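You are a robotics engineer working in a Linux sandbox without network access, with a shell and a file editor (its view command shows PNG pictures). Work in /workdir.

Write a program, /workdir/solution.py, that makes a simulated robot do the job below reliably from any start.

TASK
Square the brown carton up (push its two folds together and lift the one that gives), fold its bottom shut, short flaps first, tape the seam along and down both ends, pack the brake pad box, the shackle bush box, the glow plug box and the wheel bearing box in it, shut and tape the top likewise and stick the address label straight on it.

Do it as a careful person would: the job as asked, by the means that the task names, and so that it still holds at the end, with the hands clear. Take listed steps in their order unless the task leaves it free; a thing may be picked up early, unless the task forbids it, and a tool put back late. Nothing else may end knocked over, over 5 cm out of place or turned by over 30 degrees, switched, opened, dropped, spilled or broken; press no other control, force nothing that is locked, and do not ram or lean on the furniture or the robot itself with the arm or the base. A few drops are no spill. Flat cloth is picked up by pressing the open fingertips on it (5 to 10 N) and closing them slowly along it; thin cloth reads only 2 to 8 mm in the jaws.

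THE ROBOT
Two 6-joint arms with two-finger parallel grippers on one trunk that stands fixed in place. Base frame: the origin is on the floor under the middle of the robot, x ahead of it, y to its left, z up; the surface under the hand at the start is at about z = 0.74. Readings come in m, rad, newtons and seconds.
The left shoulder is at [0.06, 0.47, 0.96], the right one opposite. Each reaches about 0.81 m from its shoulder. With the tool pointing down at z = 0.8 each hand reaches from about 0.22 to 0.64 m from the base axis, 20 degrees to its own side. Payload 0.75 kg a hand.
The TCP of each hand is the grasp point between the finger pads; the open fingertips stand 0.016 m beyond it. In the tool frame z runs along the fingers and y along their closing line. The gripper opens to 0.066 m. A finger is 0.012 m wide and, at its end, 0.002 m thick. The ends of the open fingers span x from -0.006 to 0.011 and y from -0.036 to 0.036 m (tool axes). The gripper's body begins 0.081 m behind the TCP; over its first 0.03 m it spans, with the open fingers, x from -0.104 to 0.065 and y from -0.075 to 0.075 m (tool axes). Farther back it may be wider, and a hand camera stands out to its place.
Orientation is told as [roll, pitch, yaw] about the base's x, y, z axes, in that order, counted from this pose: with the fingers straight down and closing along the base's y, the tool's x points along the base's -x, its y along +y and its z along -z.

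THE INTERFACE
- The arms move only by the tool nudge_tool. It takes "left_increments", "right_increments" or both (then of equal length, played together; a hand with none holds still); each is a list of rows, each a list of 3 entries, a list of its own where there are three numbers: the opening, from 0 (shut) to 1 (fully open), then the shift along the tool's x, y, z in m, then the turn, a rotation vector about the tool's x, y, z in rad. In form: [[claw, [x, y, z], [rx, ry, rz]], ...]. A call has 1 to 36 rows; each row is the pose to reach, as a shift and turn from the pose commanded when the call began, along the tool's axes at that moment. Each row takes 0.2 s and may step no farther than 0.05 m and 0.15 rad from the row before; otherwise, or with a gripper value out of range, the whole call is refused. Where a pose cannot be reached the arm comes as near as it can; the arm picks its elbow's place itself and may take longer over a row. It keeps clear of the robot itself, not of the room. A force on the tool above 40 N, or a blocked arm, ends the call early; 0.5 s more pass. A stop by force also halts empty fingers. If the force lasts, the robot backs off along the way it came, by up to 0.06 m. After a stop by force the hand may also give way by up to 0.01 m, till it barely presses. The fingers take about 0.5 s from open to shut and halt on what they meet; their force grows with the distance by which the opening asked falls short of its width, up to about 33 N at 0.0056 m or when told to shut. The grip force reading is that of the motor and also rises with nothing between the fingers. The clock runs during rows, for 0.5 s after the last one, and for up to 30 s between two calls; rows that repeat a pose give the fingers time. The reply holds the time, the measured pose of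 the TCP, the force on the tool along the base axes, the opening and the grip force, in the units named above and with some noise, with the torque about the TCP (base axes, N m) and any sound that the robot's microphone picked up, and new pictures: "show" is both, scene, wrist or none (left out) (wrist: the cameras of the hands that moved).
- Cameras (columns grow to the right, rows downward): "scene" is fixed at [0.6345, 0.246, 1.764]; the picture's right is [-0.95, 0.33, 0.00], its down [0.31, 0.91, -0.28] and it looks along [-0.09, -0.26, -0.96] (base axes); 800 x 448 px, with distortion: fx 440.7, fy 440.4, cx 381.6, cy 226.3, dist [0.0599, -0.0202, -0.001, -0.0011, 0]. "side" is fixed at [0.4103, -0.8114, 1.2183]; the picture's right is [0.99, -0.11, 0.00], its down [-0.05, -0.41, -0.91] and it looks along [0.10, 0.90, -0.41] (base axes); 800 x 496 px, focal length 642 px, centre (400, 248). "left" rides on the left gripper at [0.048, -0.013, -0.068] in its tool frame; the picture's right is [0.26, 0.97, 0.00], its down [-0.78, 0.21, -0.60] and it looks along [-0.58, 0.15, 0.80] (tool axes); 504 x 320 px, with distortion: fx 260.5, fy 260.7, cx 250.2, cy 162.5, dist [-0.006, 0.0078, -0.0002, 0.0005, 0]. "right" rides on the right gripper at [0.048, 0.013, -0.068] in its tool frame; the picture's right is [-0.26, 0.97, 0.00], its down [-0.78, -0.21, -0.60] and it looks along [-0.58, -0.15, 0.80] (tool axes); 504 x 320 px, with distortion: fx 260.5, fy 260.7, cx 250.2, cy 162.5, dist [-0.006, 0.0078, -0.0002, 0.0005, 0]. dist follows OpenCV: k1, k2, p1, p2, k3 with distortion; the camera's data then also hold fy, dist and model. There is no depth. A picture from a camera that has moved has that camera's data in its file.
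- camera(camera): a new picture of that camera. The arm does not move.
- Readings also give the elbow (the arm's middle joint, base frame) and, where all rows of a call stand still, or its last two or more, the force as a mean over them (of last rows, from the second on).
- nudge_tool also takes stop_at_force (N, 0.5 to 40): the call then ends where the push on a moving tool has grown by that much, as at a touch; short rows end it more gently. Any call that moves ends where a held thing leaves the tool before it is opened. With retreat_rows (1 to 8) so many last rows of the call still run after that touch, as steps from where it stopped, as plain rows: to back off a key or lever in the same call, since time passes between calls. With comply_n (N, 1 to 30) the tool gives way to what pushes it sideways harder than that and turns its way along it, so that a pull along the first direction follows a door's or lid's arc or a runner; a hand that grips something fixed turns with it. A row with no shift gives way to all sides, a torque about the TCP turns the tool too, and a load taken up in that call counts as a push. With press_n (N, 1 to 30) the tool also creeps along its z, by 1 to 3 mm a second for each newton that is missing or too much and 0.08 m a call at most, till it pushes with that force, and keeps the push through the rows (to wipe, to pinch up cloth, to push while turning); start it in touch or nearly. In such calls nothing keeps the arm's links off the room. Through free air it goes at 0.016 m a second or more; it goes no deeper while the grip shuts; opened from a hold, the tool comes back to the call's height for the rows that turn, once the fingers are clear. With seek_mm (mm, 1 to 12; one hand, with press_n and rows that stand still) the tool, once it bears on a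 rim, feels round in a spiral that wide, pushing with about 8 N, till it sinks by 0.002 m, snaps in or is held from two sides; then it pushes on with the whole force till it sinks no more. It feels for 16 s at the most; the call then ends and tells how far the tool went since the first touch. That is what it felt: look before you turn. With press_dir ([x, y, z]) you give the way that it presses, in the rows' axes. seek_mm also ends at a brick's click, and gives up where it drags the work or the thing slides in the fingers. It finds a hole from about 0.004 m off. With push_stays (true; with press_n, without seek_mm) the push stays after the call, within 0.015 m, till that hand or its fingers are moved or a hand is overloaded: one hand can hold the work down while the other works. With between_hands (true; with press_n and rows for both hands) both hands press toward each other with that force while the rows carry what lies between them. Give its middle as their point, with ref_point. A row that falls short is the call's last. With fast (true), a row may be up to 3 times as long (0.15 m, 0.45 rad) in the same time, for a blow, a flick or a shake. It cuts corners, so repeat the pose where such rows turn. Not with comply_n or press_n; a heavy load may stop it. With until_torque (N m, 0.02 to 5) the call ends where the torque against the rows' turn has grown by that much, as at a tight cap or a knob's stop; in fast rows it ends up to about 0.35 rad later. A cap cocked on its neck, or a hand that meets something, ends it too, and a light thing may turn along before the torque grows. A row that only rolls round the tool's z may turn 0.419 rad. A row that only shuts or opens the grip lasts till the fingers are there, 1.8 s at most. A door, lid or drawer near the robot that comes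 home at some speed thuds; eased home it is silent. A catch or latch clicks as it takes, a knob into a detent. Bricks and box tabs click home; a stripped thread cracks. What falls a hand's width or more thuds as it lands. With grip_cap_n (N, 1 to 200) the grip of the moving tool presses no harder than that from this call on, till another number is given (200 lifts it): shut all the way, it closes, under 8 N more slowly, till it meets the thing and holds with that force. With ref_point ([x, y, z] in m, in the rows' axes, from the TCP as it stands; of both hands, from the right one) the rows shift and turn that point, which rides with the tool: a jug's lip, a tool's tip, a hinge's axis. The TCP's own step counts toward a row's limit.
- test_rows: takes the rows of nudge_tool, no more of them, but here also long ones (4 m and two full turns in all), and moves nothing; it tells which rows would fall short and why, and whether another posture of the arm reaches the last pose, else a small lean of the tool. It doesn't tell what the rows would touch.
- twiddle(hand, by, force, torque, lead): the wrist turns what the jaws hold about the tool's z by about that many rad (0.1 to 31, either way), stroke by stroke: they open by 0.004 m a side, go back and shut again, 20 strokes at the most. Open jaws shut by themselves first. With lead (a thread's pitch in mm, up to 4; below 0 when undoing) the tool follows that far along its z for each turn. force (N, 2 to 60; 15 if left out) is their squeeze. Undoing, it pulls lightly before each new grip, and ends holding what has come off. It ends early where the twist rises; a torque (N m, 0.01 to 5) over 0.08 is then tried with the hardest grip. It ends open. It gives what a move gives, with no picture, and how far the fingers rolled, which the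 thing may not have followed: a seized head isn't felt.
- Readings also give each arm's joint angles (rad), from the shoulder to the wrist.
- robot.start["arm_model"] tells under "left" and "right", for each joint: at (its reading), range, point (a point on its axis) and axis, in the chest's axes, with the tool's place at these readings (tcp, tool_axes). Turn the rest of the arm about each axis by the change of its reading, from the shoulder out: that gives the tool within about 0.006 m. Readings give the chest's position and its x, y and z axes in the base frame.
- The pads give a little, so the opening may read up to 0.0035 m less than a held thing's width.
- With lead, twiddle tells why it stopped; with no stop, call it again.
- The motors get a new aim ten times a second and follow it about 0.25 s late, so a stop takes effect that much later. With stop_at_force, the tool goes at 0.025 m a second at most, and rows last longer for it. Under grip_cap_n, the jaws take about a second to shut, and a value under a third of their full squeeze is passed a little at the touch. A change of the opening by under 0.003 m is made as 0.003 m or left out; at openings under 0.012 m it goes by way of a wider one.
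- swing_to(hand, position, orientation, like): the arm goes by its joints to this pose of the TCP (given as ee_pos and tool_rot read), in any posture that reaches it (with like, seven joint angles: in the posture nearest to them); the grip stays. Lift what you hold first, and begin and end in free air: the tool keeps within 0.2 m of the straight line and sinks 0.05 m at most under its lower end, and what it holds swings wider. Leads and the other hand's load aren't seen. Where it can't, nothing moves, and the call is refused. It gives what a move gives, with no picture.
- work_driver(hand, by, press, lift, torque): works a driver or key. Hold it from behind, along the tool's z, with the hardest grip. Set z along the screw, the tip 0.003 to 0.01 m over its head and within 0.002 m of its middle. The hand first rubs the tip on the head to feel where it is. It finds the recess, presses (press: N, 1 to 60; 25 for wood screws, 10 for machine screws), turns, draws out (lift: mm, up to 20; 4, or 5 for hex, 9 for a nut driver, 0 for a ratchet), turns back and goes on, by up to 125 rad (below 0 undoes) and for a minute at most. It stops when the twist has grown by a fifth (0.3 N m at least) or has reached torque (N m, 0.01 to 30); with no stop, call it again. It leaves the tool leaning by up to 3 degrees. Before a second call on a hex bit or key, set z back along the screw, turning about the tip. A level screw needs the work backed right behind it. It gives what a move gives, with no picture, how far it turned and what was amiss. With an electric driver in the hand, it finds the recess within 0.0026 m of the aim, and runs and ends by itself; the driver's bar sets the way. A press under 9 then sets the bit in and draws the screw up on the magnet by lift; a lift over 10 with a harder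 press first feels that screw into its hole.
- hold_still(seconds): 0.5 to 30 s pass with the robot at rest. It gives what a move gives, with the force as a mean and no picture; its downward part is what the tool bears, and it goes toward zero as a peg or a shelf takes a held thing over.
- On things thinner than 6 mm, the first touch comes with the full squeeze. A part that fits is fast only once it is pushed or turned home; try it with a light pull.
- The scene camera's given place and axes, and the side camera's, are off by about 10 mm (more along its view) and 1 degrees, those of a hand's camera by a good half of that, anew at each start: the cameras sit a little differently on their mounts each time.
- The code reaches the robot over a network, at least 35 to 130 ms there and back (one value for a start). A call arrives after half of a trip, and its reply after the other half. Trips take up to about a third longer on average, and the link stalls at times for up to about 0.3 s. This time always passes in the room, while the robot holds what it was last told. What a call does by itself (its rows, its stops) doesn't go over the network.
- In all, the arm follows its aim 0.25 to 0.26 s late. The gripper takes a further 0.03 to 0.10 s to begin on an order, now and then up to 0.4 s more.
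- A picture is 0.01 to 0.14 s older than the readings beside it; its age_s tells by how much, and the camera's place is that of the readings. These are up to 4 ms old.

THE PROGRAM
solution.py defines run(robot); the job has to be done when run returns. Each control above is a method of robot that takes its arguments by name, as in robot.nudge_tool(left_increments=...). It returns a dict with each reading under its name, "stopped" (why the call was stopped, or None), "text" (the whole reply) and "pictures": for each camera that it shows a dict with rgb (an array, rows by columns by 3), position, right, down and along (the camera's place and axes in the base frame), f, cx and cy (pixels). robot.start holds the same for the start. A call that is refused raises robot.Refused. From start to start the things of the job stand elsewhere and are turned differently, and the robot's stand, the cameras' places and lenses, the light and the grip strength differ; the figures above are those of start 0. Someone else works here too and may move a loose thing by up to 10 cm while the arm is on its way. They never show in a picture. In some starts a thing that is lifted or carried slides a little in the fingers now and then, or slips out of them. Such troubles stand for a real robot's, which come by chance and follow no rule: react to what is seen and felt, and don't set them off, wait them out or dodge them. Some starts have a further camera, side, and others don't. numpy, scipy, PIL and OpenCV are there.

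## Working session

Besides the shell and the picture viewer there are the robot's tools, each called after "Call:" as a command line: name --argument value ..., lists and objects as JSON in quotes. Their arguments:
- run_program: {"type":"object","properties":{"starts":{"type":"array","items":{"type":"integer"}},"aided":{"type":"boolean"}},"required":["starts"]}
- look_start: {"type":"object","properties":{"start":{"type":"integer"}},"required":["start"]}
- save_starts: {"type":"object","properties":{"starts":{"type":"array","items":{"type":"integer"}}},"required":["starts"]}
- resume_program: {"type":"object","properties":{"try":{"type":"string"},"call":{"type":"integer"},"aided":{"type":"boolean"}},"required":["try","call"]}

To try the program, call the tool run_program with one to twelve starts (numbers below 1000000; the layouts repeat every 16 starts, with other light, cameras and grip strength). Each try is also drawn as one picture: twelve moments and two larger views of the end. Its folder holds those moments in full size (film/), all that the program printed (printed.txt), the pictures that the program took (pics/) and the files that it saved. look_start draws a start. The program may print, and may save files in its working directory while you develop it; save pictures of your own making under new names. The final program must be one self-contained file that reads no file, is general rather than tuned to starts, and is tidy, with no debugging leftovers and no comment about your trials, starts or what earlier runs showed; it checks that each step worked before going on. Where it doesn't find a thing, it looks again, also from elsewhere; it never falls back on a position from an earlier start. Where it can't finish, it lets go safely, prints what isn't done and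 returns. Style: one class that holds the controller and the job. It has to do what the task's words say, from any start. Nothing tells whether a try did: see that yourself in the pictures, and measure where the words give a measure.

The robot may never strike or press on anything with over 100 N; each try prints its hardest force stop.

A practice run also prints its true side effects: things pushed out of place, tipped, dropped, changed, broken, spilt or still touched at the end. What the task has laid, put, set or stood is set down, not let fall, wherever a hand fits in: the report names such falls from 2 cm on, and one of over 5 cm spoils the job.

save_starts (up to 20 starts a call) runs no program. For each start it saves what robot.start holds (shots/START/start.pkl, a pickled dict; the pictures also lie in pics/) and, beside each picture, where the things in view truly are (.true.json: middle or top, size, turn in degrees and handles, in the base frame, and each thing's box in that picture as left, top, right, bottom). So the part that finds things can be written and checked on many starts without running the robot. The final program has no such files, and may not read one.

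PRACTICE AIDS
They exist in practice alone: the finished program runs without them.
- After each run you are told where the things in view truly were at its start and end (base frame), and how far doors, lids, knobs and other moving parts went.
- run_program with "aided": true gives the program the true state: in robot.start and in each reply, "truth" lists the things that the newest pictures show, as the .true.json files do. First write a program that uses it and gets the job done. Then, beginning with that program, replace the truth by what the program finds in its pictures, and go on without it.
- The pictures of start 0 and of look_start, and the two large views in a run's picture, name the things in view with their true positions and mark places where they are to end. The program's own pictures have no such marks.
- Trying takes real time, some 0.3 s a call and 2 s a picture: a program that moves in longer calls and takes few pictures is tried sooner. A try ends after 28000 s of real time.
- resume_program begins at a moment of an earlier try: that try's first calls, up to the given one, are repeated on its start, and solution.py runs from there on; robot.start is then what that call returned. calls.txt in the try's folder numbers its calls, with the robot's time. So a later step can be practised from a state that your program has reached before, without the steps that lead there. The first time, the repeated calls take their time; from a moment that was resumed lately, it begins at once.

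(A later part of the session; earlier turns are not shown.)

```bash
cd /workdir && cat src/60_square.py src/62_flaps.py src/64_tape.py
```

```text
    # ---- Squaring up

    def pushing_place(self, flat):
        """Where the flat carton has room and its folds can be pushed together hard; and how hard that is."""
        def lever(centre, yaw):
            return max(abs((centre - SHOULDER[h]) @ rot_z(yaw) @ X) for h in HANDS)

        def cost(centre, yaw):
            hands = [goal(centre + 0.192 * out, tool(slant(out, lean), -out), by=NAIL)
                     for out, lean in ((rot_z(yaw) @ Y, 15), (rot_z(yaw) @ -Y, -4))]
            room = clearance(np.vstack([footprint(centre, yaw, 0.25, 0.372)] + [w.p + hand_points(0) @ w.R.T for w in hands]), blocks)
            moved = np.linalg.norm(centre - flat.centre) + 0.2 * abs(yaw - flat.yaw)
            return max(lever(centre, yaw), 0.36) + 4 * max(0.005 - room, 0) + 0.2 * moved

        blocks = self.surroundings()
        centre, yaw = min(((at_height([x, flat.centre[1] + y], TABLE), rad(yaw)) for x, y, yaw in product(
            np.arange(self.edge + 0.08, 0.46, 0.015), np.arange(-0.04, 0.041, 0.01), range(-12, 21, 4))), key=lambda pose: cost(*pose))
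        return SimpleNamespace(centre=centre, yaw=yaw, push=min(22, SHOULDER_TORQUE / lever(centre, yaw)))

    def open_flat(self, flat, place):
        """Pushes the two folds together, lifts the right one and bends the carton past square."""
        def nail(hand, point, yaw, lean, force=ZERO):
            camera = -SIDE[hand] * rot_z(np.clip(yaw, rad(-15), rad(8 if hand == "left" else 45))) @ Y
            R = tool(slant(SIDE[hand] * rot_z(yaw) @ Y, lean), camera)
            return within_reach(hand, goal(point, R, 0, force, NAIL), NAIL, 0.05)

        def left_lean(lying):
            return 6 if lying is flat else 10  # which brings the nail to the seam between the two layers

        def at_fold(hand, lying, offset, gap, height=0.0, push=0, press=0):
            v, u, _ = rot_z(lying.yaw).T
            point = lying.centre + offset * v + (0.186 + gap) * SIDE[hand] * u + height * Z
            return nail(hand, point, lying.yaw, left_lean(lying) if hand == "left" else -4, -push * SIDE[hand] * u - press * Z)

        def awkward(hand, offset):
            w, blocks = at_fold(hand, flat, offset, 0.011), self.surroundings()
            points = w.p + hand_points(0) @ w.R.T
            crowded = max(0.004 - clearance(points, blocks), 0) + max(0.02 - clearance(points, blocks[-1:]), 0)
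            return abs(offset) + 10 * crowded + 0.3 * abs(w.R[:, 2] @ rot_z(flat.yaw) @ X) + (self.plan(hand, [w])[1] < 0.01)

        def folds(lying, *stage):
            return {h: [at_fold(h, lying, offsets[h], *stage)] for h in HANDS}

        def seat(lying, gap):
            """Sets both nails on the table beside the folds; the right one then pushes the carton up to the left one."""
            u = rot_z(lying.yaw) @ Y
            self.move(folds(lying, gap, 0, 0, 3), step=0.012, hold=1)
            self.move({"left": [nail("left", self.where("left", NAIL), lying.yaw, left_lean(lying), -6 * u - 4 * Z)],
                       "right": [nail("right", self.where("right", NAIL) + 2 * gap * u + 0.001 * Z, lying.yaw, -4, 6 * u)]},
                      step=0.01, hold=2)

        def gap():
            return np.linalg.norm(self.where("left", NAIL) - self.where("right", NAIL))

        offsets = {h: min((0, -0.015, 0.015, -0.03, 0.03), key=lambda offset: awkward(h, offset)) for h in HANDS}
        self.begin({h: [at_fold(h, flat, offsets[h], 0.011, height) for height in (0.12, 0.02)] for h in HANDS})
        self.move(folds(flat, 0.011, 0.02))
        seat(flat, 0.011)
        lying = self.pushing_place(flat)
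        self.move(folds(flat, 0, 0.008, 7), step=0.006)
        self.move(folds(lying, 0, 0.008, 7), step=0.01)
        self.move(folds(lying, 0, 0.005, 3))
        self.move(folds(lying, 0.006, 0.005))
        seat(lying, 0.006)
        self.peek()
        (v, u, _), left, right = rot_z(lying.yaw).T, self.where("left", NAIL), self.where("right", NAIL)
        pivot = right + 0.15 * u
        span, aside = (left - pivot) @ u, (left - pivot) @ v
        target = at_height(place - 0.11 * Y + offsets["right"] * X, pivot[2])

        def both(shear, push, left_lean, right_lean, rock=0, moved=0, clear=0):
            yaw, foot = lying.yaw * (1 - moved), pivot + moved * (target - pivot)
            across, along, _ = rot_z(yaw).T
            a = at_height(foot, left[2]) + span * slant(along, 90 - rock) + aside * across
            b = foot + 0.15 * slant(-along, 90 - shear + rock) - 0.005 * Z - clear * along
            press = np.interp(shear, [50, 70], [4, 0]) * (push > 0)
            return (nail("left", a, yaw, left_lean, push * unit(b - a) - press * Z),
                    nail("right", b, yaw, right_lean, push * unit(a - b)))

        def do(*stages, step=0.012):
            self.move(dict(zip(HANDS, zip(*[both(*stage) for stage in stages]))), step=step, hold=1)
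            self.peek()

        do((3, 10, 10, -4), (14, 10, 10, -4))
        flat_gap = gap()
        # Rocking the fingers under load breaks the creases loose.
        do((14, 16, 10, -11), (14, 16, 10, -4), (14, lying.push, 10, -11), (14, lying.push, 10, -4),
           (14, 15, 16, -11), (14, 15, 10, -4), (14, 12, 12, -4))
        do((22, 8, 15, -3), (30, 6, 15, -3), (40, 4, 15, -3))
        if gap() > flat_gap - 0.005:
            do((20, 5, 15, -4), (2, 5, 15, -4), (2, 0, 15, -4, 0, 0, 0.01))
            raise RuntimeError("the fold did not give")
        do((50, 3, 17, -3), (58, 2, 20, -3))
        do((70, 2, 22, -2, 6, 0.1), (85, 2, 26, 0, 18, 0.3), (100, 2, 32, 2, 30, 0.6),
           (115, 2, 38, 5, 40, 0.85), (138, 2, 44, 12, 50, 1))
        self.call("hold_still", seconds=8)
        do((120, 1, 38, 6, 38, 1), (110, 1, 30, 2, 22, 1), (105, 1, 26, 0, 8, 1), (102, 0, 24, 0, 0, 1))
        do((102, 0, 24, 0, 0, 1, 0.055), step=0.008)
        self.move({"left": [shifted(self.aim["left"], 0.015 * Y), shifted(self.aim["left"], 0.04 * Y + 0.20 * Z)],
                   "right": [self.aim["right"], shifted(self.aim["right"], 0.10 * Z - 0.02 * Y)]})

    def stand_up(self, tube, place):
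        """Takes the lying carton by its upper bottom flap and stands it on its top flaps."""
        def held(tip, grip=0, lift=0.012, depth=0.008):
            share = min(tip / 85, 1)
            A = rot_z(tube.yaw * (1 - share)) @ rot_y(rad(tip))
            middle = at_height(tube.centre + share * (place - tube.centre),
                               TABLE + lift + (HEIGHT / 2 + FLAP) * np.sin(rad(tip)) + SHORT / 2 * np.cos(rad(tip)))
            R = tool(slant(-X, 82), -Y)
            point = middle + A @ (np.array([-0.10, 0, 0.0755]) - depth * R[:, 2]) + 0.012 * share * X
            return within_reach("right", goal(point, A @ R, grip))

        front = held(0, 1, 0, 0.063)
        reach = [shifted(front, 0.06 * Z), shifted(front, -0.012 * Z), held(0, 1, 0)]
        carry = [held(tip) for tip in (15, 30, 45, 60, 75)] + [held(90, lift=0.008), held(90, lift=-0.002)]
        self.begin({"right": reach + carry})
        self.go("right", *reach, step=0.02)
        self.grip("right", 0)
        self.peek()
        self.go("right", *carry, step=0.02, turn=0.08, hold=1)
        self.let_go("right", 0.5, 0.05 * Z)

    def let_go(self, hand, opening, away):
        self.grip(hand, opening, hold=2)
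        self.go(hand, within_reach(hand, shifted(self.aim[hand], away)))

    def peek(self):
        pass

    # ---- Flaps

    def fold_pair(self, carton, half, height, spread, end, push):
        """Folds the flaps on the left and on the right inward together, each with a shut hand."""
        axes = rot_z(wrap(carton.yaw, np.pi / 2))

        def both(angle, gap=0.0, force=push, radius=0.055):
            poses = []
            for h in HANDS:
                out = SIDE[h] * axes[:, 1]
                R, normal = tool(slant(out, 47), -out), slant(out, 90 - angle)
                point = at_height(carton.centre, height) + half * out + radius * slant(-out, angle)
                poses.append(goal(point + normal * (0.002 + gap + TIP[0] * abs(normal @ R[:, 0])), R, 0,
                                  -force * normal, TIP))
            return poses

        before = [both(0, spread + 0.04, 0, 0.11), both(0, spread + 0.02, 0, 0.055 - spread / 3)]
        fold = [both(angle, 0, push * angle / end) for angle in np.linspace(0, end, 6)]
        self.begin(dict(zip(HANDS, zip(*before, *fold))))
        self.move(dict(zip(HANDS, zip(*before))))
        self.move(dict(zip(HANDS, zip(*fold))), step=0.012, hold=1)
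        self.peek()
        self.move(dict(zip(HANDS, zip(both(75, 0, 2), both(55, 0, 1), both(45, 0.04, 0)))), step=0.02)

    def crease(self, hand, hinge, out, camera, lean):
        """Squeezes a half folded flap against the inside of its wall, so that it stays down."""
        def astride(inward, height, grip, lean=0):
            R = tool(slant(out, lean) + 0.3 * camera, camera)
            return within_reach(hand, goal(hinge - inward * out + height * Z - 0.018 * camera, R, grip, by=TIP))

        down = [astride(0.008, 0.10, 1, lean), astride(0.012, 0.02, 1, lean / 2), astride(0.012, -0.032, 1)]
        self.begin({hand: down})
        self.go(hand, *down, step=0.015)
        for grip in (0.6, 0.3, 0.2):
            with suppress(RuntimeError):  # the yielding flap is taken for a thing that slips out
                self.go(hand, astride(0.033 * grip - 0.003, -0.032, grip), step=0.005, hold=1)
        self.peek()
        self.go(hand, astride(0.025, -0.032, 0.9), astride(0.02, 0.02, 0.9, lean / 2), astride(0.01, 0.10, 0.9, lean))

    def turn_standing(self, carton, yaw, place):
        """Takes the upturned carton by a long flap, and turns and moves it."""
        first, last = (wrap(angle + np.pi / 4) - np.pi / 4 for angle in (carton.yaw, yaw))

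        def held(share, lift=0.008, grip=0):
            along = rot_z(first + share * (last - first)) @ X
            middle = carton.centre + share * (place - carton.centre)
            return goal(at_height(middle, 0.974 + lift) + SHORT / 2 * np.cross(along, Z), tool(Z, -along), grip)

        reach = [within_reach("right", held(0, 0.06, 0.7)), held(0, 0, 0.7)]
        carry = [held(share) for share in np.linspace(0, 1, 5)] + [held(1, -0.002)]
        self.begin({"right": reach + carry})
        self.go("right", *reach)
        self.grip("right", 0)
        self.go("right", *carry, step=0.02, turn=0.08, hold=1)
        self.let_go("right", 0.5, 0.05 * Z)


    def fold_short_top(self, carton, out):
        """Pushes a short top flap over with one finger of the open right hand, then creases it."""
        hinge, camera = at_height(carton.centre, RIM - 0.0055) + LONG / 2 * out, np.cross(Z, out) * np.sign(-out[0])

        def astride(inward, height, grip):
            return goal(hinge - inward * out + height * Z, tool(Z, camera), grip, by=TIP)

        reach = [within_reach("right", astride(-0.055, 0.11, 0.5)), within_reach("right", astride(-0.04, 0.05, 0.5))]
        fold = [within_reach("right", astride(-0.02, 0.045, 0.7)), astride(0.005, 0.03, 1), astride(0.012, 0.01, 1), astride(0.012, -0.032, 1)]
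        self.begin({"right": reach + fold})
        self.go("right", *reach)
        self.go("right", *fold, step=0.012)
        self.peek()
        for grip in (0.6, 0.3, 0.2):
            with suppress(RuntimeError):  # the yielding flap is taken for a thing that slips out
                self.go("right", astride(0.033 * grip - 0.003, -0.032, grip), step=0.005, hold=1)
        self.peek()
        self.go("right", astride(0.025, -0.032, 0.9), astride(0.02, 0.02, 0.9), within_reach("right", astride(0.01, 0.10, 0.9)))

    # ---- Taping

    def hold_flaps(self, carton, top):
        """Presses both long flaps shut with the open left hand, from the near end."""
        def pressing(turn, height, force):
            point = at_height(carton.centre, top + height) - 0.01 * rot_z(carton.yaw) @ X
            return goal(point, tool(slant(rot_z(rad(turn)) @ -X, 46), Z), 1, -force * Z, TIP)

        way = self.easiest("left", [[within_reach("left", pressing(turn, 0.09, 0)), pressing(turn, 0.03, 4),
                                     pressing(turn, 0.002, 18)] for turn in (-22, -26, -30, -34)])
        self.begin({"left": way})
        self.go("left", *way, step=0.012, hold=1)

    def hold_side(self, carton, top):
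        """Moves the left hand out of the tape's way, onto the left flap."""
        e, n, _ = rot_z(carton.yaw).T
        R = tool(slant(n, 52), Z)

        def pressing(out, height, force):
            return goal(at_height(carton.centre, top + height) + out * n, R, 0, -force * Z, TIP)

        self.go("left", shifted(self.aim["left"], 0.035 * Z - 0.02 * e))
        self.go("left", shifted(self.aim["left"], 0.1 * n, 0))
        way = [pressing(0.08, 0.035, 0), pressing(0.058, 0.008, 0), pressing(0.058, 0.003, 18)]
        self.begin({"left": way})
        self.go("left", *way, step=0.012)

    def gun_arc(self, gun):
        """From the grasp of the lying gun to where it hangs clear, its nose staying on the table meanwhile."""
        for turn in rad([0, 2, -2, 4, -4, 6, -6, 8, -8, 10, -10]):  # the last joint cannot point the camera outward
            nose = at_height(gun.centre, TABLE) + rot_z(gun.yaw) @ (0.041 * X + 0.207 * rot_z(turn) @ X)
            ways = [(rot_z(gun.yaw + turn * (1 + share)) @ X, 82 - 55 * share) for share in np.linspace(0, 1, 7)]
            arc = [goal(nose + 0.209 * slant(-along, angle), tool(Z, along), 0) for along, angle in ways]
            arc += [shifted(arc[-1], 0.04 * Z), shifted(arc[-1], 0.17 * Z - 0.1 * ways[-1][0])]
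            q, least = self.plan("right", arc)
            if least > 0.05 and q[4] > 0:
                return arc
        raise RuntimeError("the tape gun lies out of reach")

    def take_gun(self, gun):
        """Lifts the gun in a light grip, so that it tips until its handle rests on the palm."""
        arc = self.gun_arc(gun)
        way = [shifted(arc[0], 0.08 * Z, 0.75), shifted(arc[0], ZERO, 0.75)]
        self.begin({"right": way + arc})
        self.go("right", *way, step=0.015, hold=1)
        self.grip("right", 0, hold=5, grip_cap_n=13)
        self.load["right"] = SimpleNamespace(weight=3, point=ZERO, middle=ZERO)
        self.go("right", *arc[1:-1], step=0.018, hold=1)
        self.grip("right", 0, hold=2, grip_cap_n=200)
        self.go("right", arc[-1])

    def put_gun_back(self, gun):
        arc = self.gun_arc(gun)[::-1]
        self.begin({"right": arc})
        self.go("right", arc[1])
        self.go("right", arc[2], step=0.012, grip_cap_n=13)
        self.load["right"] = None
        self.go("right", *arc[3:], step=0.015, hold=1)
        self.grip("right", 0.75, grip_cap_n=200)
        self.go("right", shifted(self.aim["right"], 0.12 * Z))

    def gun_goal(self, roller, e, lean, force=ZERO):
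        """The waypoint that holds the gun's roller at a point, the gun leaning back from the way `e`."""
        down, ahead = -slant(-e, lean), slant(e, 90 - lean)
        R = np.column_stack([down, ahead, np.cross(down, ahead)]) @ self.gun.axes.T
        return goal(roller, R, 0, force, self.gun.roller)

    def run_tape(self, carton, top):
        e, n, _ = rot_z(carton.yaw).T
        end = LONG / 2 + 0.0135

        def at(along, height, lean, pull=0, down=0, aside=0):
            roller = at_height(carton.centre, top + 0.012 + height) + along * e + aside * n
            return self.gun_goal(roller, e, lean, -pull * e - down * Z)

        def do(*stages, step=0.008):
            self.go("right", *[at(*stage) for stage in stages], step=step, turn=0.06, hold=1)
            self.peek()

        approach = [at(end - 0.04, 0.0, 15, aside=-0.24), at(end + 0.02, -0.04, 2, aside=-0.13), at(end + 0.015, -0.054, -5)]
        self.begin({"right": approach + [at(0, 0, 16), at(-end, -0.058, 50)]})
        self.go("right", *approach, step=0.02, turn=0.08, hold=1)
        self.peek()
        do((end, -0.054, -5, 8))
        do((end, -0.035, -3, 8, -1), (end, -0.012, 0, 7, -2), (end - 0.002, 0.008, 4, 4, -2))
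        do((end - 0.02, 0.014, 8, 2, 0), (end - 0.04, 0.008, 12, 2, 1), (end - 0.045, 0, 12, 2, 10))
        do((end - 0.07, 0, 14, 2, 10))
        self.hold_side(carton, top)
        do((0.02, 0, 16, 2, 10), (-0.04, 0, 20, 2, 10), (-end + 0.01, 0, 44, 1, 10))
        do((-end - 0.012, 0.002, 47, 1, 3), (-end - 0.032, 0, 50, 1, 0))
        do((-end - 0.022, -0.024, 55, 0, 1), (-end - 0.008, -0.034, 56, 0, 1), (-end, -0.035, 56, -7, 1))
        do((-end, -0.054, 56, -7, 2))
        do((-end, -0.054, 42, -7, 2))
        do((-end, -0.054, 32, -7, 2))
        do((-end - 0.045, -0.054, 32), (-end - 0.05, 0.02, 22))
```

```bash
cd /workdir && cat src/66_flip.py src/70_pack.py src/80_label.py src/90_job.py
```

```text
    # ---- Turning over

    def flip_goal(self, hand, centre, height, yaw, roll, lean, gap=0.0, push=17):
        """The waypoint that sets a hand's fingertips on a long wall of the rolling carton."""
        out, up = SIDE[hand] * rot_z(yaw) @ Y, rot_z(yaw) @ rot_y(rad(roll)) @ Z
        point = at_height(centre, height) + out * (SHORT / 2 + 0.0015 + gap + TIP[0] * abs(np.sin(rad(lean))))
        return goal(point, tool(out * np.cos(rad(lean)) + up * np.sin(rad(lean)), up), float(hand == "right"), -push * out, TIP)

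    def flip(self, carton, place):
        """Lifts the carton between both hands and rolls it upright: the right drives, the left is the pivot."""
        def both(centre, height, yaw, roll, lean, *press):
            return (self.flip_goal("left", centre, height, yaw, 0, 50, *press),
                    self.flip_goal("right", centre, height, yaw, roll, lean, *press))

        def do(stages, **options):
            self.move(dict(zip(HANDS, zip(*stages))), **options)

        c, yaw = carton.centre, carton.yaw
        reach = [both(c, 0.953, yaw, 0, 40, 0.05, 0), both(c, 0.856, yaw, 0, 40, 0.02, 0), both(c, 0.856, yaw, 0, 40, 0.004, 0)]
        slide = [both(c, 0.856, yaw, 0, 40, 0, 6), both(place, 0.856, 0, 0, 40, 0, 6), both(place, 0.856, 0, 0, 40, 0.008, 0)]
        take = [both(place, 0.853, 0, 0, 12, 0.008, 0), both(place, 0.853, 0, 0, 12)]
        lift = [both(place, 0.876, 0, 0, 11), both(place, 0.93, 0, 0, 5)]
        roll = [both(place, 0.93, 0, -angle, lean) for angle, lean in ((60, 0), (120, 0), (180, -5))]
        lower = [both(place, height, 0, -180, -12) for height in (0.83, 0.818, 0.810, 0.803, 0.796)]
        self.begin(dict(zip(HANDS, zip(*reach, *slide, *take, *lift, *roll, *lower))))
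        do(reach)
        do(slide, step=0.008)
        do(take, step=0.005, hold=2)
        do(lift, step=0.012, turn=0.03)
        self.peek()
        do(roll, turn=0.06)
        self.peek()
        for stage in lower:
            do([stage], step=0.007, turn=0.015)
            if min(self.pose(h)[0][2] - self.aim[h].p[2] for h in HANDS) > 0.003:
                break
        self.peek()
        height = self.where("right")[2]
        do([both(place, height, 0, -180, -12, 0.004, 0), both(place, height + 0.01, 0, -180, -25, 0.02, 0),
            both(place, 0.95, 0, -180, -30, 0.05, 0)])

    def spread(self, carton):
        """Bends the long top flaps out, so that they stay out of the way."""
        def both(angle, push=0, radius=0.057):
            poses = []
            for h in HANDS:
                out = SIDE[h] * rot_z(carton.yaw) @ Y
                normal = slant(out, 90 - angle)
                point = at_height(carton.centre, 0.845) + SHORT / 2 * out + radius * slant(-out, angle) - 0.004 * normal
                poses.append(within_reach(h, goal(point, tool(slant(out, 25), -out), 0, push * normal, TIP)))
            return poses

        inside = [both(12, 0, 0.11), both(25)]
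        bend = [both(0, 2), both(-25, 4), both(-50, 5), both(-75, 5), both(-90, 5), both(-105, 5)]
        leave = [both(-80), both(-55), both(-35), both(-25, 0, 0.12)]
        self.begin(dict(zip(HANDS, zip(*inside, *bend, *leave))))
        self.move(dict(zip(HANDS, zip(*inside))))
        self.move(dict(zip(HANDS, zip(*bend))), step=0.012, hold=3)
        self.peek()
        self.move(dict(zip(HANDS, zip(*leave))), step=0.02)

    def drag(self, carton, place, yaw):
        """Slides the open carton sideways, with the open right hand against the inside of a long wall."""
        side = np.sign(place[1] - carton.centre[1])

        def inside(centre, yaw, height, gap=0.0):
            wall = side * rot_z(yaw) @ Y
            return goal(at_height(centre, height) + (0.074 - gap) * wall, tool(slant(-wall, 8), wall), 1, by=NAIL)

        down = [inside(carton.centre, carton.yaw, 0.95, 0.04), inside(carton.centre, carton.yaw, 0.81, 0.015)]
        slide = [inside(carton.centre, carton.yaw, 0.81), inside(place, yaw, 0.81)]
        up = [inside(place, yaw, 0.81, 0.02), inside(place, yaw, 0.95, 0.04)]
        self.begin({"right": down + slide + up})
        self.go("right", *down)
        self.go("right", *slide, step=0.012, hold=1)
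        self.go("right", *up)

    # ---- Packing

    def grasps(self, hand, box, blocks, most_lean, most_depth):
        """Ways to take a lying box from above that keep clear of the blocks, the best first."""
        options = []
        for across in (0, 1):
            length, width, height = box.size[1 - across], box.size[across], box.size[2]
            for side, pitch, roll, offset, depth, play in product(
                    (1, -1), (0, 10, -10, 20, -20, 30, -30, 40, -40), (0, 8, -8, 16, -16, 24, -24),
                    (0, 0.012, -0.012, 0.024, -0.024), (most_depth, 0.012), (0.022, 0.011)):
                if width < OPENING - 0.008 and abs(offset) < length / 2 - 0.015 and np.hypot(pitch, roll) <= most_lean:
                    cost = abs(pitch) / 15 + abs(roll) / 6 + abs(offset) / 0.01 - depth / 0.008 - play / 0.011
                    options.append((cost, across, side, pitch, roll, offset, min(depth, height - 0.004), play))
        for _, across, side, pitch, roll, offset, depth, play in sorted(options):
            along = side * box.axes[:, 1 - across]
            level = tool(slant(along, pitch), along)
            R, width = spin(rad(roll) * along) @ level, box.size[across] / np.cos(rad(roll)) + play
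            point = box.centre + offset * along + (box.size[2] / 2 - depth) * Z
            grasp = goal(point, R, min(1, width / OPENING), by=TIP)
            if not postures(hand, grasp.p, R):
                continue
            grasp.p += max(0, TABLE + 0.002 - (grasp.p + hand_points(width) @ R.T)[:, 2].min()) * Z
            way = [shifted(grasp, (0.04 + box.size[2]) * unit(Z - R[:, 2])), grasp]
            if hand_clearance(way, blocks) > 0.003 and self.plan(hand, way)[1] > 0.05:
                held = goal(point, level, by=TIP)
                yield SimpleNamespace(hand=hand, way=way, width=box.size[across],
                                      box=block(level.T @ (box.centre - held.p), level.T @ box.axes, box.size))

    def holding(self, grasp, box, lift=0.0, grip=0):
        """The waypoint that brings the grasped box to where `box` lies."""
        return goal(box.centre + lift * Z, box.axes @ grasp.box.axes.T, grip, by=grasp.box.centre)

    def plan_packing(self, name, box, blocks):
        """The right hand's grasp that takes a box into its slot, and that slot."""
        along, height = SLOTS[name]
        axes = rot_z(self.carton.yaw)
        centre = at_height(self.carton.centre, FLOOR + height + box.size[2] / 2) + along * axes[:, 0]
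        for grasp in self.grasps("right", box, blocks, 10, 0.016):
            for quarters in range(4):
                slot = block(centre, axes @ rot_z(quarters * np.pi / 2), box.size)
                way = [self.holding(grasp, slot, 0.1), self.holding(grasp, slot)]
                if abs(way[1].R[:, 1] @ axes[:, 0]) > 0.9 and way[1].R[1, 0] * grasp.way[1].R[1, 0] > 0 and self.plan("right", way)[1] > 0.05:
                    return grasp, slot
        return None

    def plan_relay(self, name, box, blocks):
        """A grasp of either hand that takes a box to a free place from which the right hand can pack it, and that place."""
        places = [block([x, y, TABLE + box.size[2] / 2], rot_z(rad(yaw)), box.size)
                  for x, y, yaw in sorted(product(np.arange(0.29, 0.5, 0.03), np.arange(-0.07, 0.06, 0.02), (90, 60, 120, 30, 150, 0)),
                                          key=lambda p: np.hypot(p[0] - 0.35, p[1] - 0.01) + abs(p[2] - 90) / 1000)]
        outlines = [footprint(place.centre, np.arctan2(*place.axes[1::-1, 0]), *box.size[:2]) for place in places]
        free = (place for place, outline in zip(places, outlines)
                if outline[:, 0].min() > self.edge + 0.005 and clearance(outline, blocks) > 0.015)
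        places = list(islice((place for place in free if self.plan_packing(name, place, blocks)), 12))
        for hand in HANDS:
            for grasp in islice(self.grasps(hand, box, blocks, 45, 0.024), 60):
                for place, half in product(places, (0, 1)):
                    place = block(place.centre, place.axes @ rot_z(half * np.pi), box.size)
                    way = [self.holding(grasp, place, lift, grasp.width / OPENING + 0.14) for lift in (0.07, 0)]
                    if self.plan(hand, way)[1] > 0.05 and hand_clearance(way, blocks) > 0.006:
                        return grasp, place
        raise RuntimeError(f"the {name} is out of reach")

    def pick(self, grasp, height):
        """Takes a box and lifts it."""
        hand = grasp.hand
        self.go(hand, *grasp.way, step=0.015, hold=1)
        self.grip(hand, 0)
        self.peek()
        above = within_reach(hand, shifted(grasp.way[0], (height - grasp.way[0].p[2]) * Z, 0))
        self.go(hand, shifted(grasp.way[0], ZERO, 0), above, step=0.02)

    def set_down(self, grasp, place, height):
        hand, down = grasp.hand, self.holding(grasp, place)
        above = within_reach(hand, shifted(down, (height - down.p[2]) * Z))
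        self.begin({hand: [above, down]})
        self.go(hand, shifted(down, 0.02 * Z), step=0.02)
        self.go(hand, shifted(down, -0.001 * Z), step=0.008, hold=1)
        self.peek()
        self.grip(hand, min(1, (self.opening(hand) + 0.009) / OPENING), hold=2)
        self.go(hand, shifted(self.aim[hand], 0.03 * Z), shifted(above, ZERO, self.aim[hand].grip), step=0.02)

    def move_box(self, name):
        """Takes a box one stage on: into the carton if the right hand reaches it, else to where it does."""
        box = self.find_boxes()[name]
        blocks = self.surroundings(name) + open_carton_blocks(self.carton)
        packing = self.plan_packing(name, box, blocks)
        grasp, place = packing or self.plan_relay(name, box, blocks)
        height = 0.96 if packing else 0.9
        self.begin({grasp.hand: [within_reach(grasp.hand, shifted(grasp.way[0], (height - grasp.way[0].p[2]) * Z))] + grasp.way})
        self.pick(grasp, height)
        self.set_down(grasp, place, height)
        self.park(grasp.hand)
        self.moved(name, place, bool(packing))
        return bool(packing)

    # ---- Labelling

    def pinching(self, point, along, pitch, grip):
        """The waypoint that points the left hand along the label and down, one finger above the other."""
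        return goal(point, tool(slant(-along, 90 - pitch), np.cross(Z, along)), grip, by=TIP)

    def take_label(self, label):
        """Lifts the overhanging end with the lower finger, shuts the upper one on it and peels the label off."""
        along = rot_z(label.yaw) @ X

        def lower_tip(inward, height, grip):
            point = label.centre + (inward - LABEL[0] / 2) * along + height * Z
            return self.pinching(point + grip * OPENING / 2 * slant(along, pitch), along, pitch, grip)

        for pitch in range(40, 66, 5):
            way = [lower_tip(-0.008, 0.09, 0.7), lower_tip(-0.008, 0, 0.7), lower_tip(-0.004, -0.016, 0.7), lower_tip(0.013, -0.016, 0.7)]
            if hand_clearance(way + [lower_tip(0.014, 0.008, 0)], self.surroundings()[-1:]) > 0.012:
                break
        self.begin({"left": way})
        self.go("left", *way, step=0.012, hold=1)
        self.peek()
        self.go("left", lower_tip(0.013, 0.001, 0.7), step=0.004, hold=1)
        self.peek()
        self.go("left", *[lower_tip(0.014, 0.008 - 0.01 * grip, grip) for grip in np.linspace(0.65, 0, 12)], hold=2)
        self.peek()
        self.go("left", lower_tip(0.02, 0.03, 0), lower_tip(0.04, 0.07, 0), lower_tip(0.05, 0.16, 0), step=0.008)
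        self.peek()

    def stick_label(self, carton):
        """Lays the label on the left flap from its far end on, and dabs it down with the right hand."""
        e, n, _ = rot_z(carton.yaw).T
        middle = at_height(carton.centre, RIM + 0.001) + 0.035 * n
        far, free = middle + LABEL[0] / 2 * e, LABEL[0] - 0.015

        def held(slope, lift=0.0, grip=0, back=0.0):
            return self.pinching(far + free * slant(-e, 90 - slope) + lift * Z - back * e, e, 32, grip)

        def over(along, height, aside=0.0, force=0):
            return goal(middle + along * e + aside * n + height * Z, tool(slant(-n, 20), -e), 0, -force * Z, TIP)

        def dabs(places):
            return [over(along, height, aside, force) for along, aside in places
                    for height, force in ((0.012, 0), (0, 6), (0.012, 0))]

        self.begin({"left": [held(45, 0.05), held(6)]})
        self.go("left", held(45, 0.015))
        self.go("left", held(45), held(25), held(6), step=0.006, hold=1)
        self.peek()
        self.begin({"right": [over(0.045, 0.08), over(0.045, 0), over(-0.05, 0)]})
        self.go("right", *dabs([(0.045, 0), (0.022, 0), (0, 0)])[:-1], step=0.01, hold=1)
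        self.grip("left", 0.25, hold=2)
        self.go("left", held(6, 0.004, 0.25, 0.03), step=0.006)
        self.go("left", held(6, 0.06, 0.25, 0.04), shifted(held(6, 0.1, 0.25, 0.02), 0.2 * Y))
        self.go("right", over(0, 0.012), *dabs([(-0.022, 0), (-0.046, 0)] + [(along, -0.025) for along in (-0.045, -0.015, 0.015, 0.045)]
                                                + [(along, 0.025) for along in (0.045, 0.015, -0.015, -0.045)]), step=0.012)
        self.go("right", over(-0.045, 0.08, 0.025))

    # ---- The job

    def surroundings(self, but=None):
        """What stands near the work, as blocks."""
        axes = rot_z(self.label.yaw)
        feeder = block(at_height(self.label.centre, TABLE) + 0.014 * axes[:, 0], axes, [0.142, 0.12, 0.152])
        platform = block([0, 0, 0.79], np.eye(3), [0.36, 1.2, 0.08])
        return [box for name, box in self.boxes.items() if name != but] + gun_blocks(self.gun_rest) + [feeder, platform]

    def roomiest(self, places, points):
        """The first place where `points(place)` keep well clear of the surroundings, else the best one."""
        blocks = self.surroundings()
        return max(places, key=lambda place: min(clearance(points(place), blocks), 0.02))

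    def choose_spot(self):
        ahead = np.clip(self.edge + 0.1 - SPOT[0], 0, 0.01)
        self.spot = self.roomiest([SPOT + [ahead, 0.6 * ahead - aside, 0] for aside in (0, 0.01, 0.02)], lambda place: np.vstack(
            [footprint(place, yaw, LONG, SHORT) for yaw in (np.pi / 2, np.pi / 4, SKEW)]))

    def square_up(self):
        def room(place):
            w = goal(place + 0.115 * Y, tool(slant(Y, 24), -Y), by=NAIL)
            return np.vstack([footprint(place, 0, 0.25, LONG), w.p + hand_points(0) @ w.R.T])

        place = self.roomiest([np.array([0.455, y, TABLE]) for y in (-0.13, -0.145, -0.16, -0.175)], room)
        self.open_flat(self.find_flat(), place)
        self.park()
        self.stand_up(self.find_tube(place), self.spot)
        self.park()

    def shut_bottom(self):
        carton = self.find_carton("upturned", self.spot, np.pi / 2)
        self.fold_pair(carton, LONG / 2, 0.912, 0, 100, 4)
        self.park()
        carton = self.find_carton("upturned", self.spot, np.pi / 2)
        for h, lean in (("left", 20), ("right", 10)):
            out = SIDE[h] * rot_z(wrap(carton.yaw, np.pi / 2)) @ Y
            self.crease(h, at_height(carton.centre, 0.912) + LONG / 2 * out, out, SIDE[h] * np.cross(Z, out), lean)
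            self.park(h)
        self.turn_standing(self.find_carton("upturned", self.spot, np.pi / 2), SKEW, self.spot)
        self.park()

    def tape(self, state, hinge, spread):
        self.fold_pair(self.find_carton(state, self.spot, SKEW), SHORT / 2, hinge, spread, 90, 6)
        self.park()
        carton = self.find_carton(state, self.spot, SKEW)
        self.hold_flaps(carton, hinge + 0.002)
        self.gun_rest = self.find_gun()
        self.take_gun(self.gun_rest)
        self.find_held_gun()
        self.run_tape(carton, hinge + 0.002)
        self.put_gun_back(self.gun_rest)
        self.go("left", shifted(self.aim["left"], 0.06 * Z + 0.04 * Y))
        self.park()

    def turn_over(self):
        def room(place):
            low = [self.flip_goal("right", place, *pose) for pose in ((0.853, 0, 0, 12, 0.008), (0.803, 0, -180, -12))]
            low.append(self.flip_goal("left", place, 0.803, 0, 0, 50, 0.02))
            return np.vstack([footprint(place, 0, LONG + 0.04, SHORT)] + [w.p + hand_points(OPENING * w.grip) @ w.R.T for w in low])

        place = self.roomiest([np.array([self.spot[0], y, TABLE]) for y in (-0.12, -0.13, -0.11, -0.14, -0.1, -0.15, -0.09, -0.16, -0.08)], room)
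        self.flip(self.find_carton("upturned", self.spot, SKEW), place)
        self.park()
        self.spread(self.find_carton("upright", place, 0))
        self.park()
        place = self.roomiest([np.array([self.spot[0], y, TABLE]) for y in (-0.24, -0.22, -0.2, -0.18)],
                              lambda place: footprint(place, 0, LONG, SHORT + 0.02))
        self.drag(self.find_carton("upright", self.carton.centre, 0), place, 0)
        self.park()
        self.find_carton("upright", place, 0)

    def pack(self):
        for name in BOXES:
            if not any(self.move_box(name) for _ in range(3)):
                raise RuntimeError(f"the {name} did not get into the carton")

    def shut_top(self):
        self.drag(self.find_carton("upright", self.carton.centre, 0), self.spot, SKEW)
        self.park()
        carton = self.find_carton("upright", self.spot, SKEW)
        for end in (1, -1):
            self.fold_short_top(carton, end * rot_z(carton.yaw) @ X)
        self.park()

    def put_label(self):
        label = self.find_label()
        self.take_label(label)
        self.stick_label(self.find_carton("upright", self.spot, SKEW))
        self.park()

    def steps(self):
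        return [("square the carton up", self.square_up), ("fold the bottom's short flaps", self.shut_bottom),
                ("shut and tape the bottom", lambda: self.tape("upturned", 0.9165, 0)),
                ("turn the carton over", self.turn_over), ("pack the boxes", self.pack),
                ("fold the top's short flaps", self.shut_top), ("shut and tape the top", lambda: self.tape("upright", RIM, 0.06)),
                ("stick the label on", self.put_label)]
```

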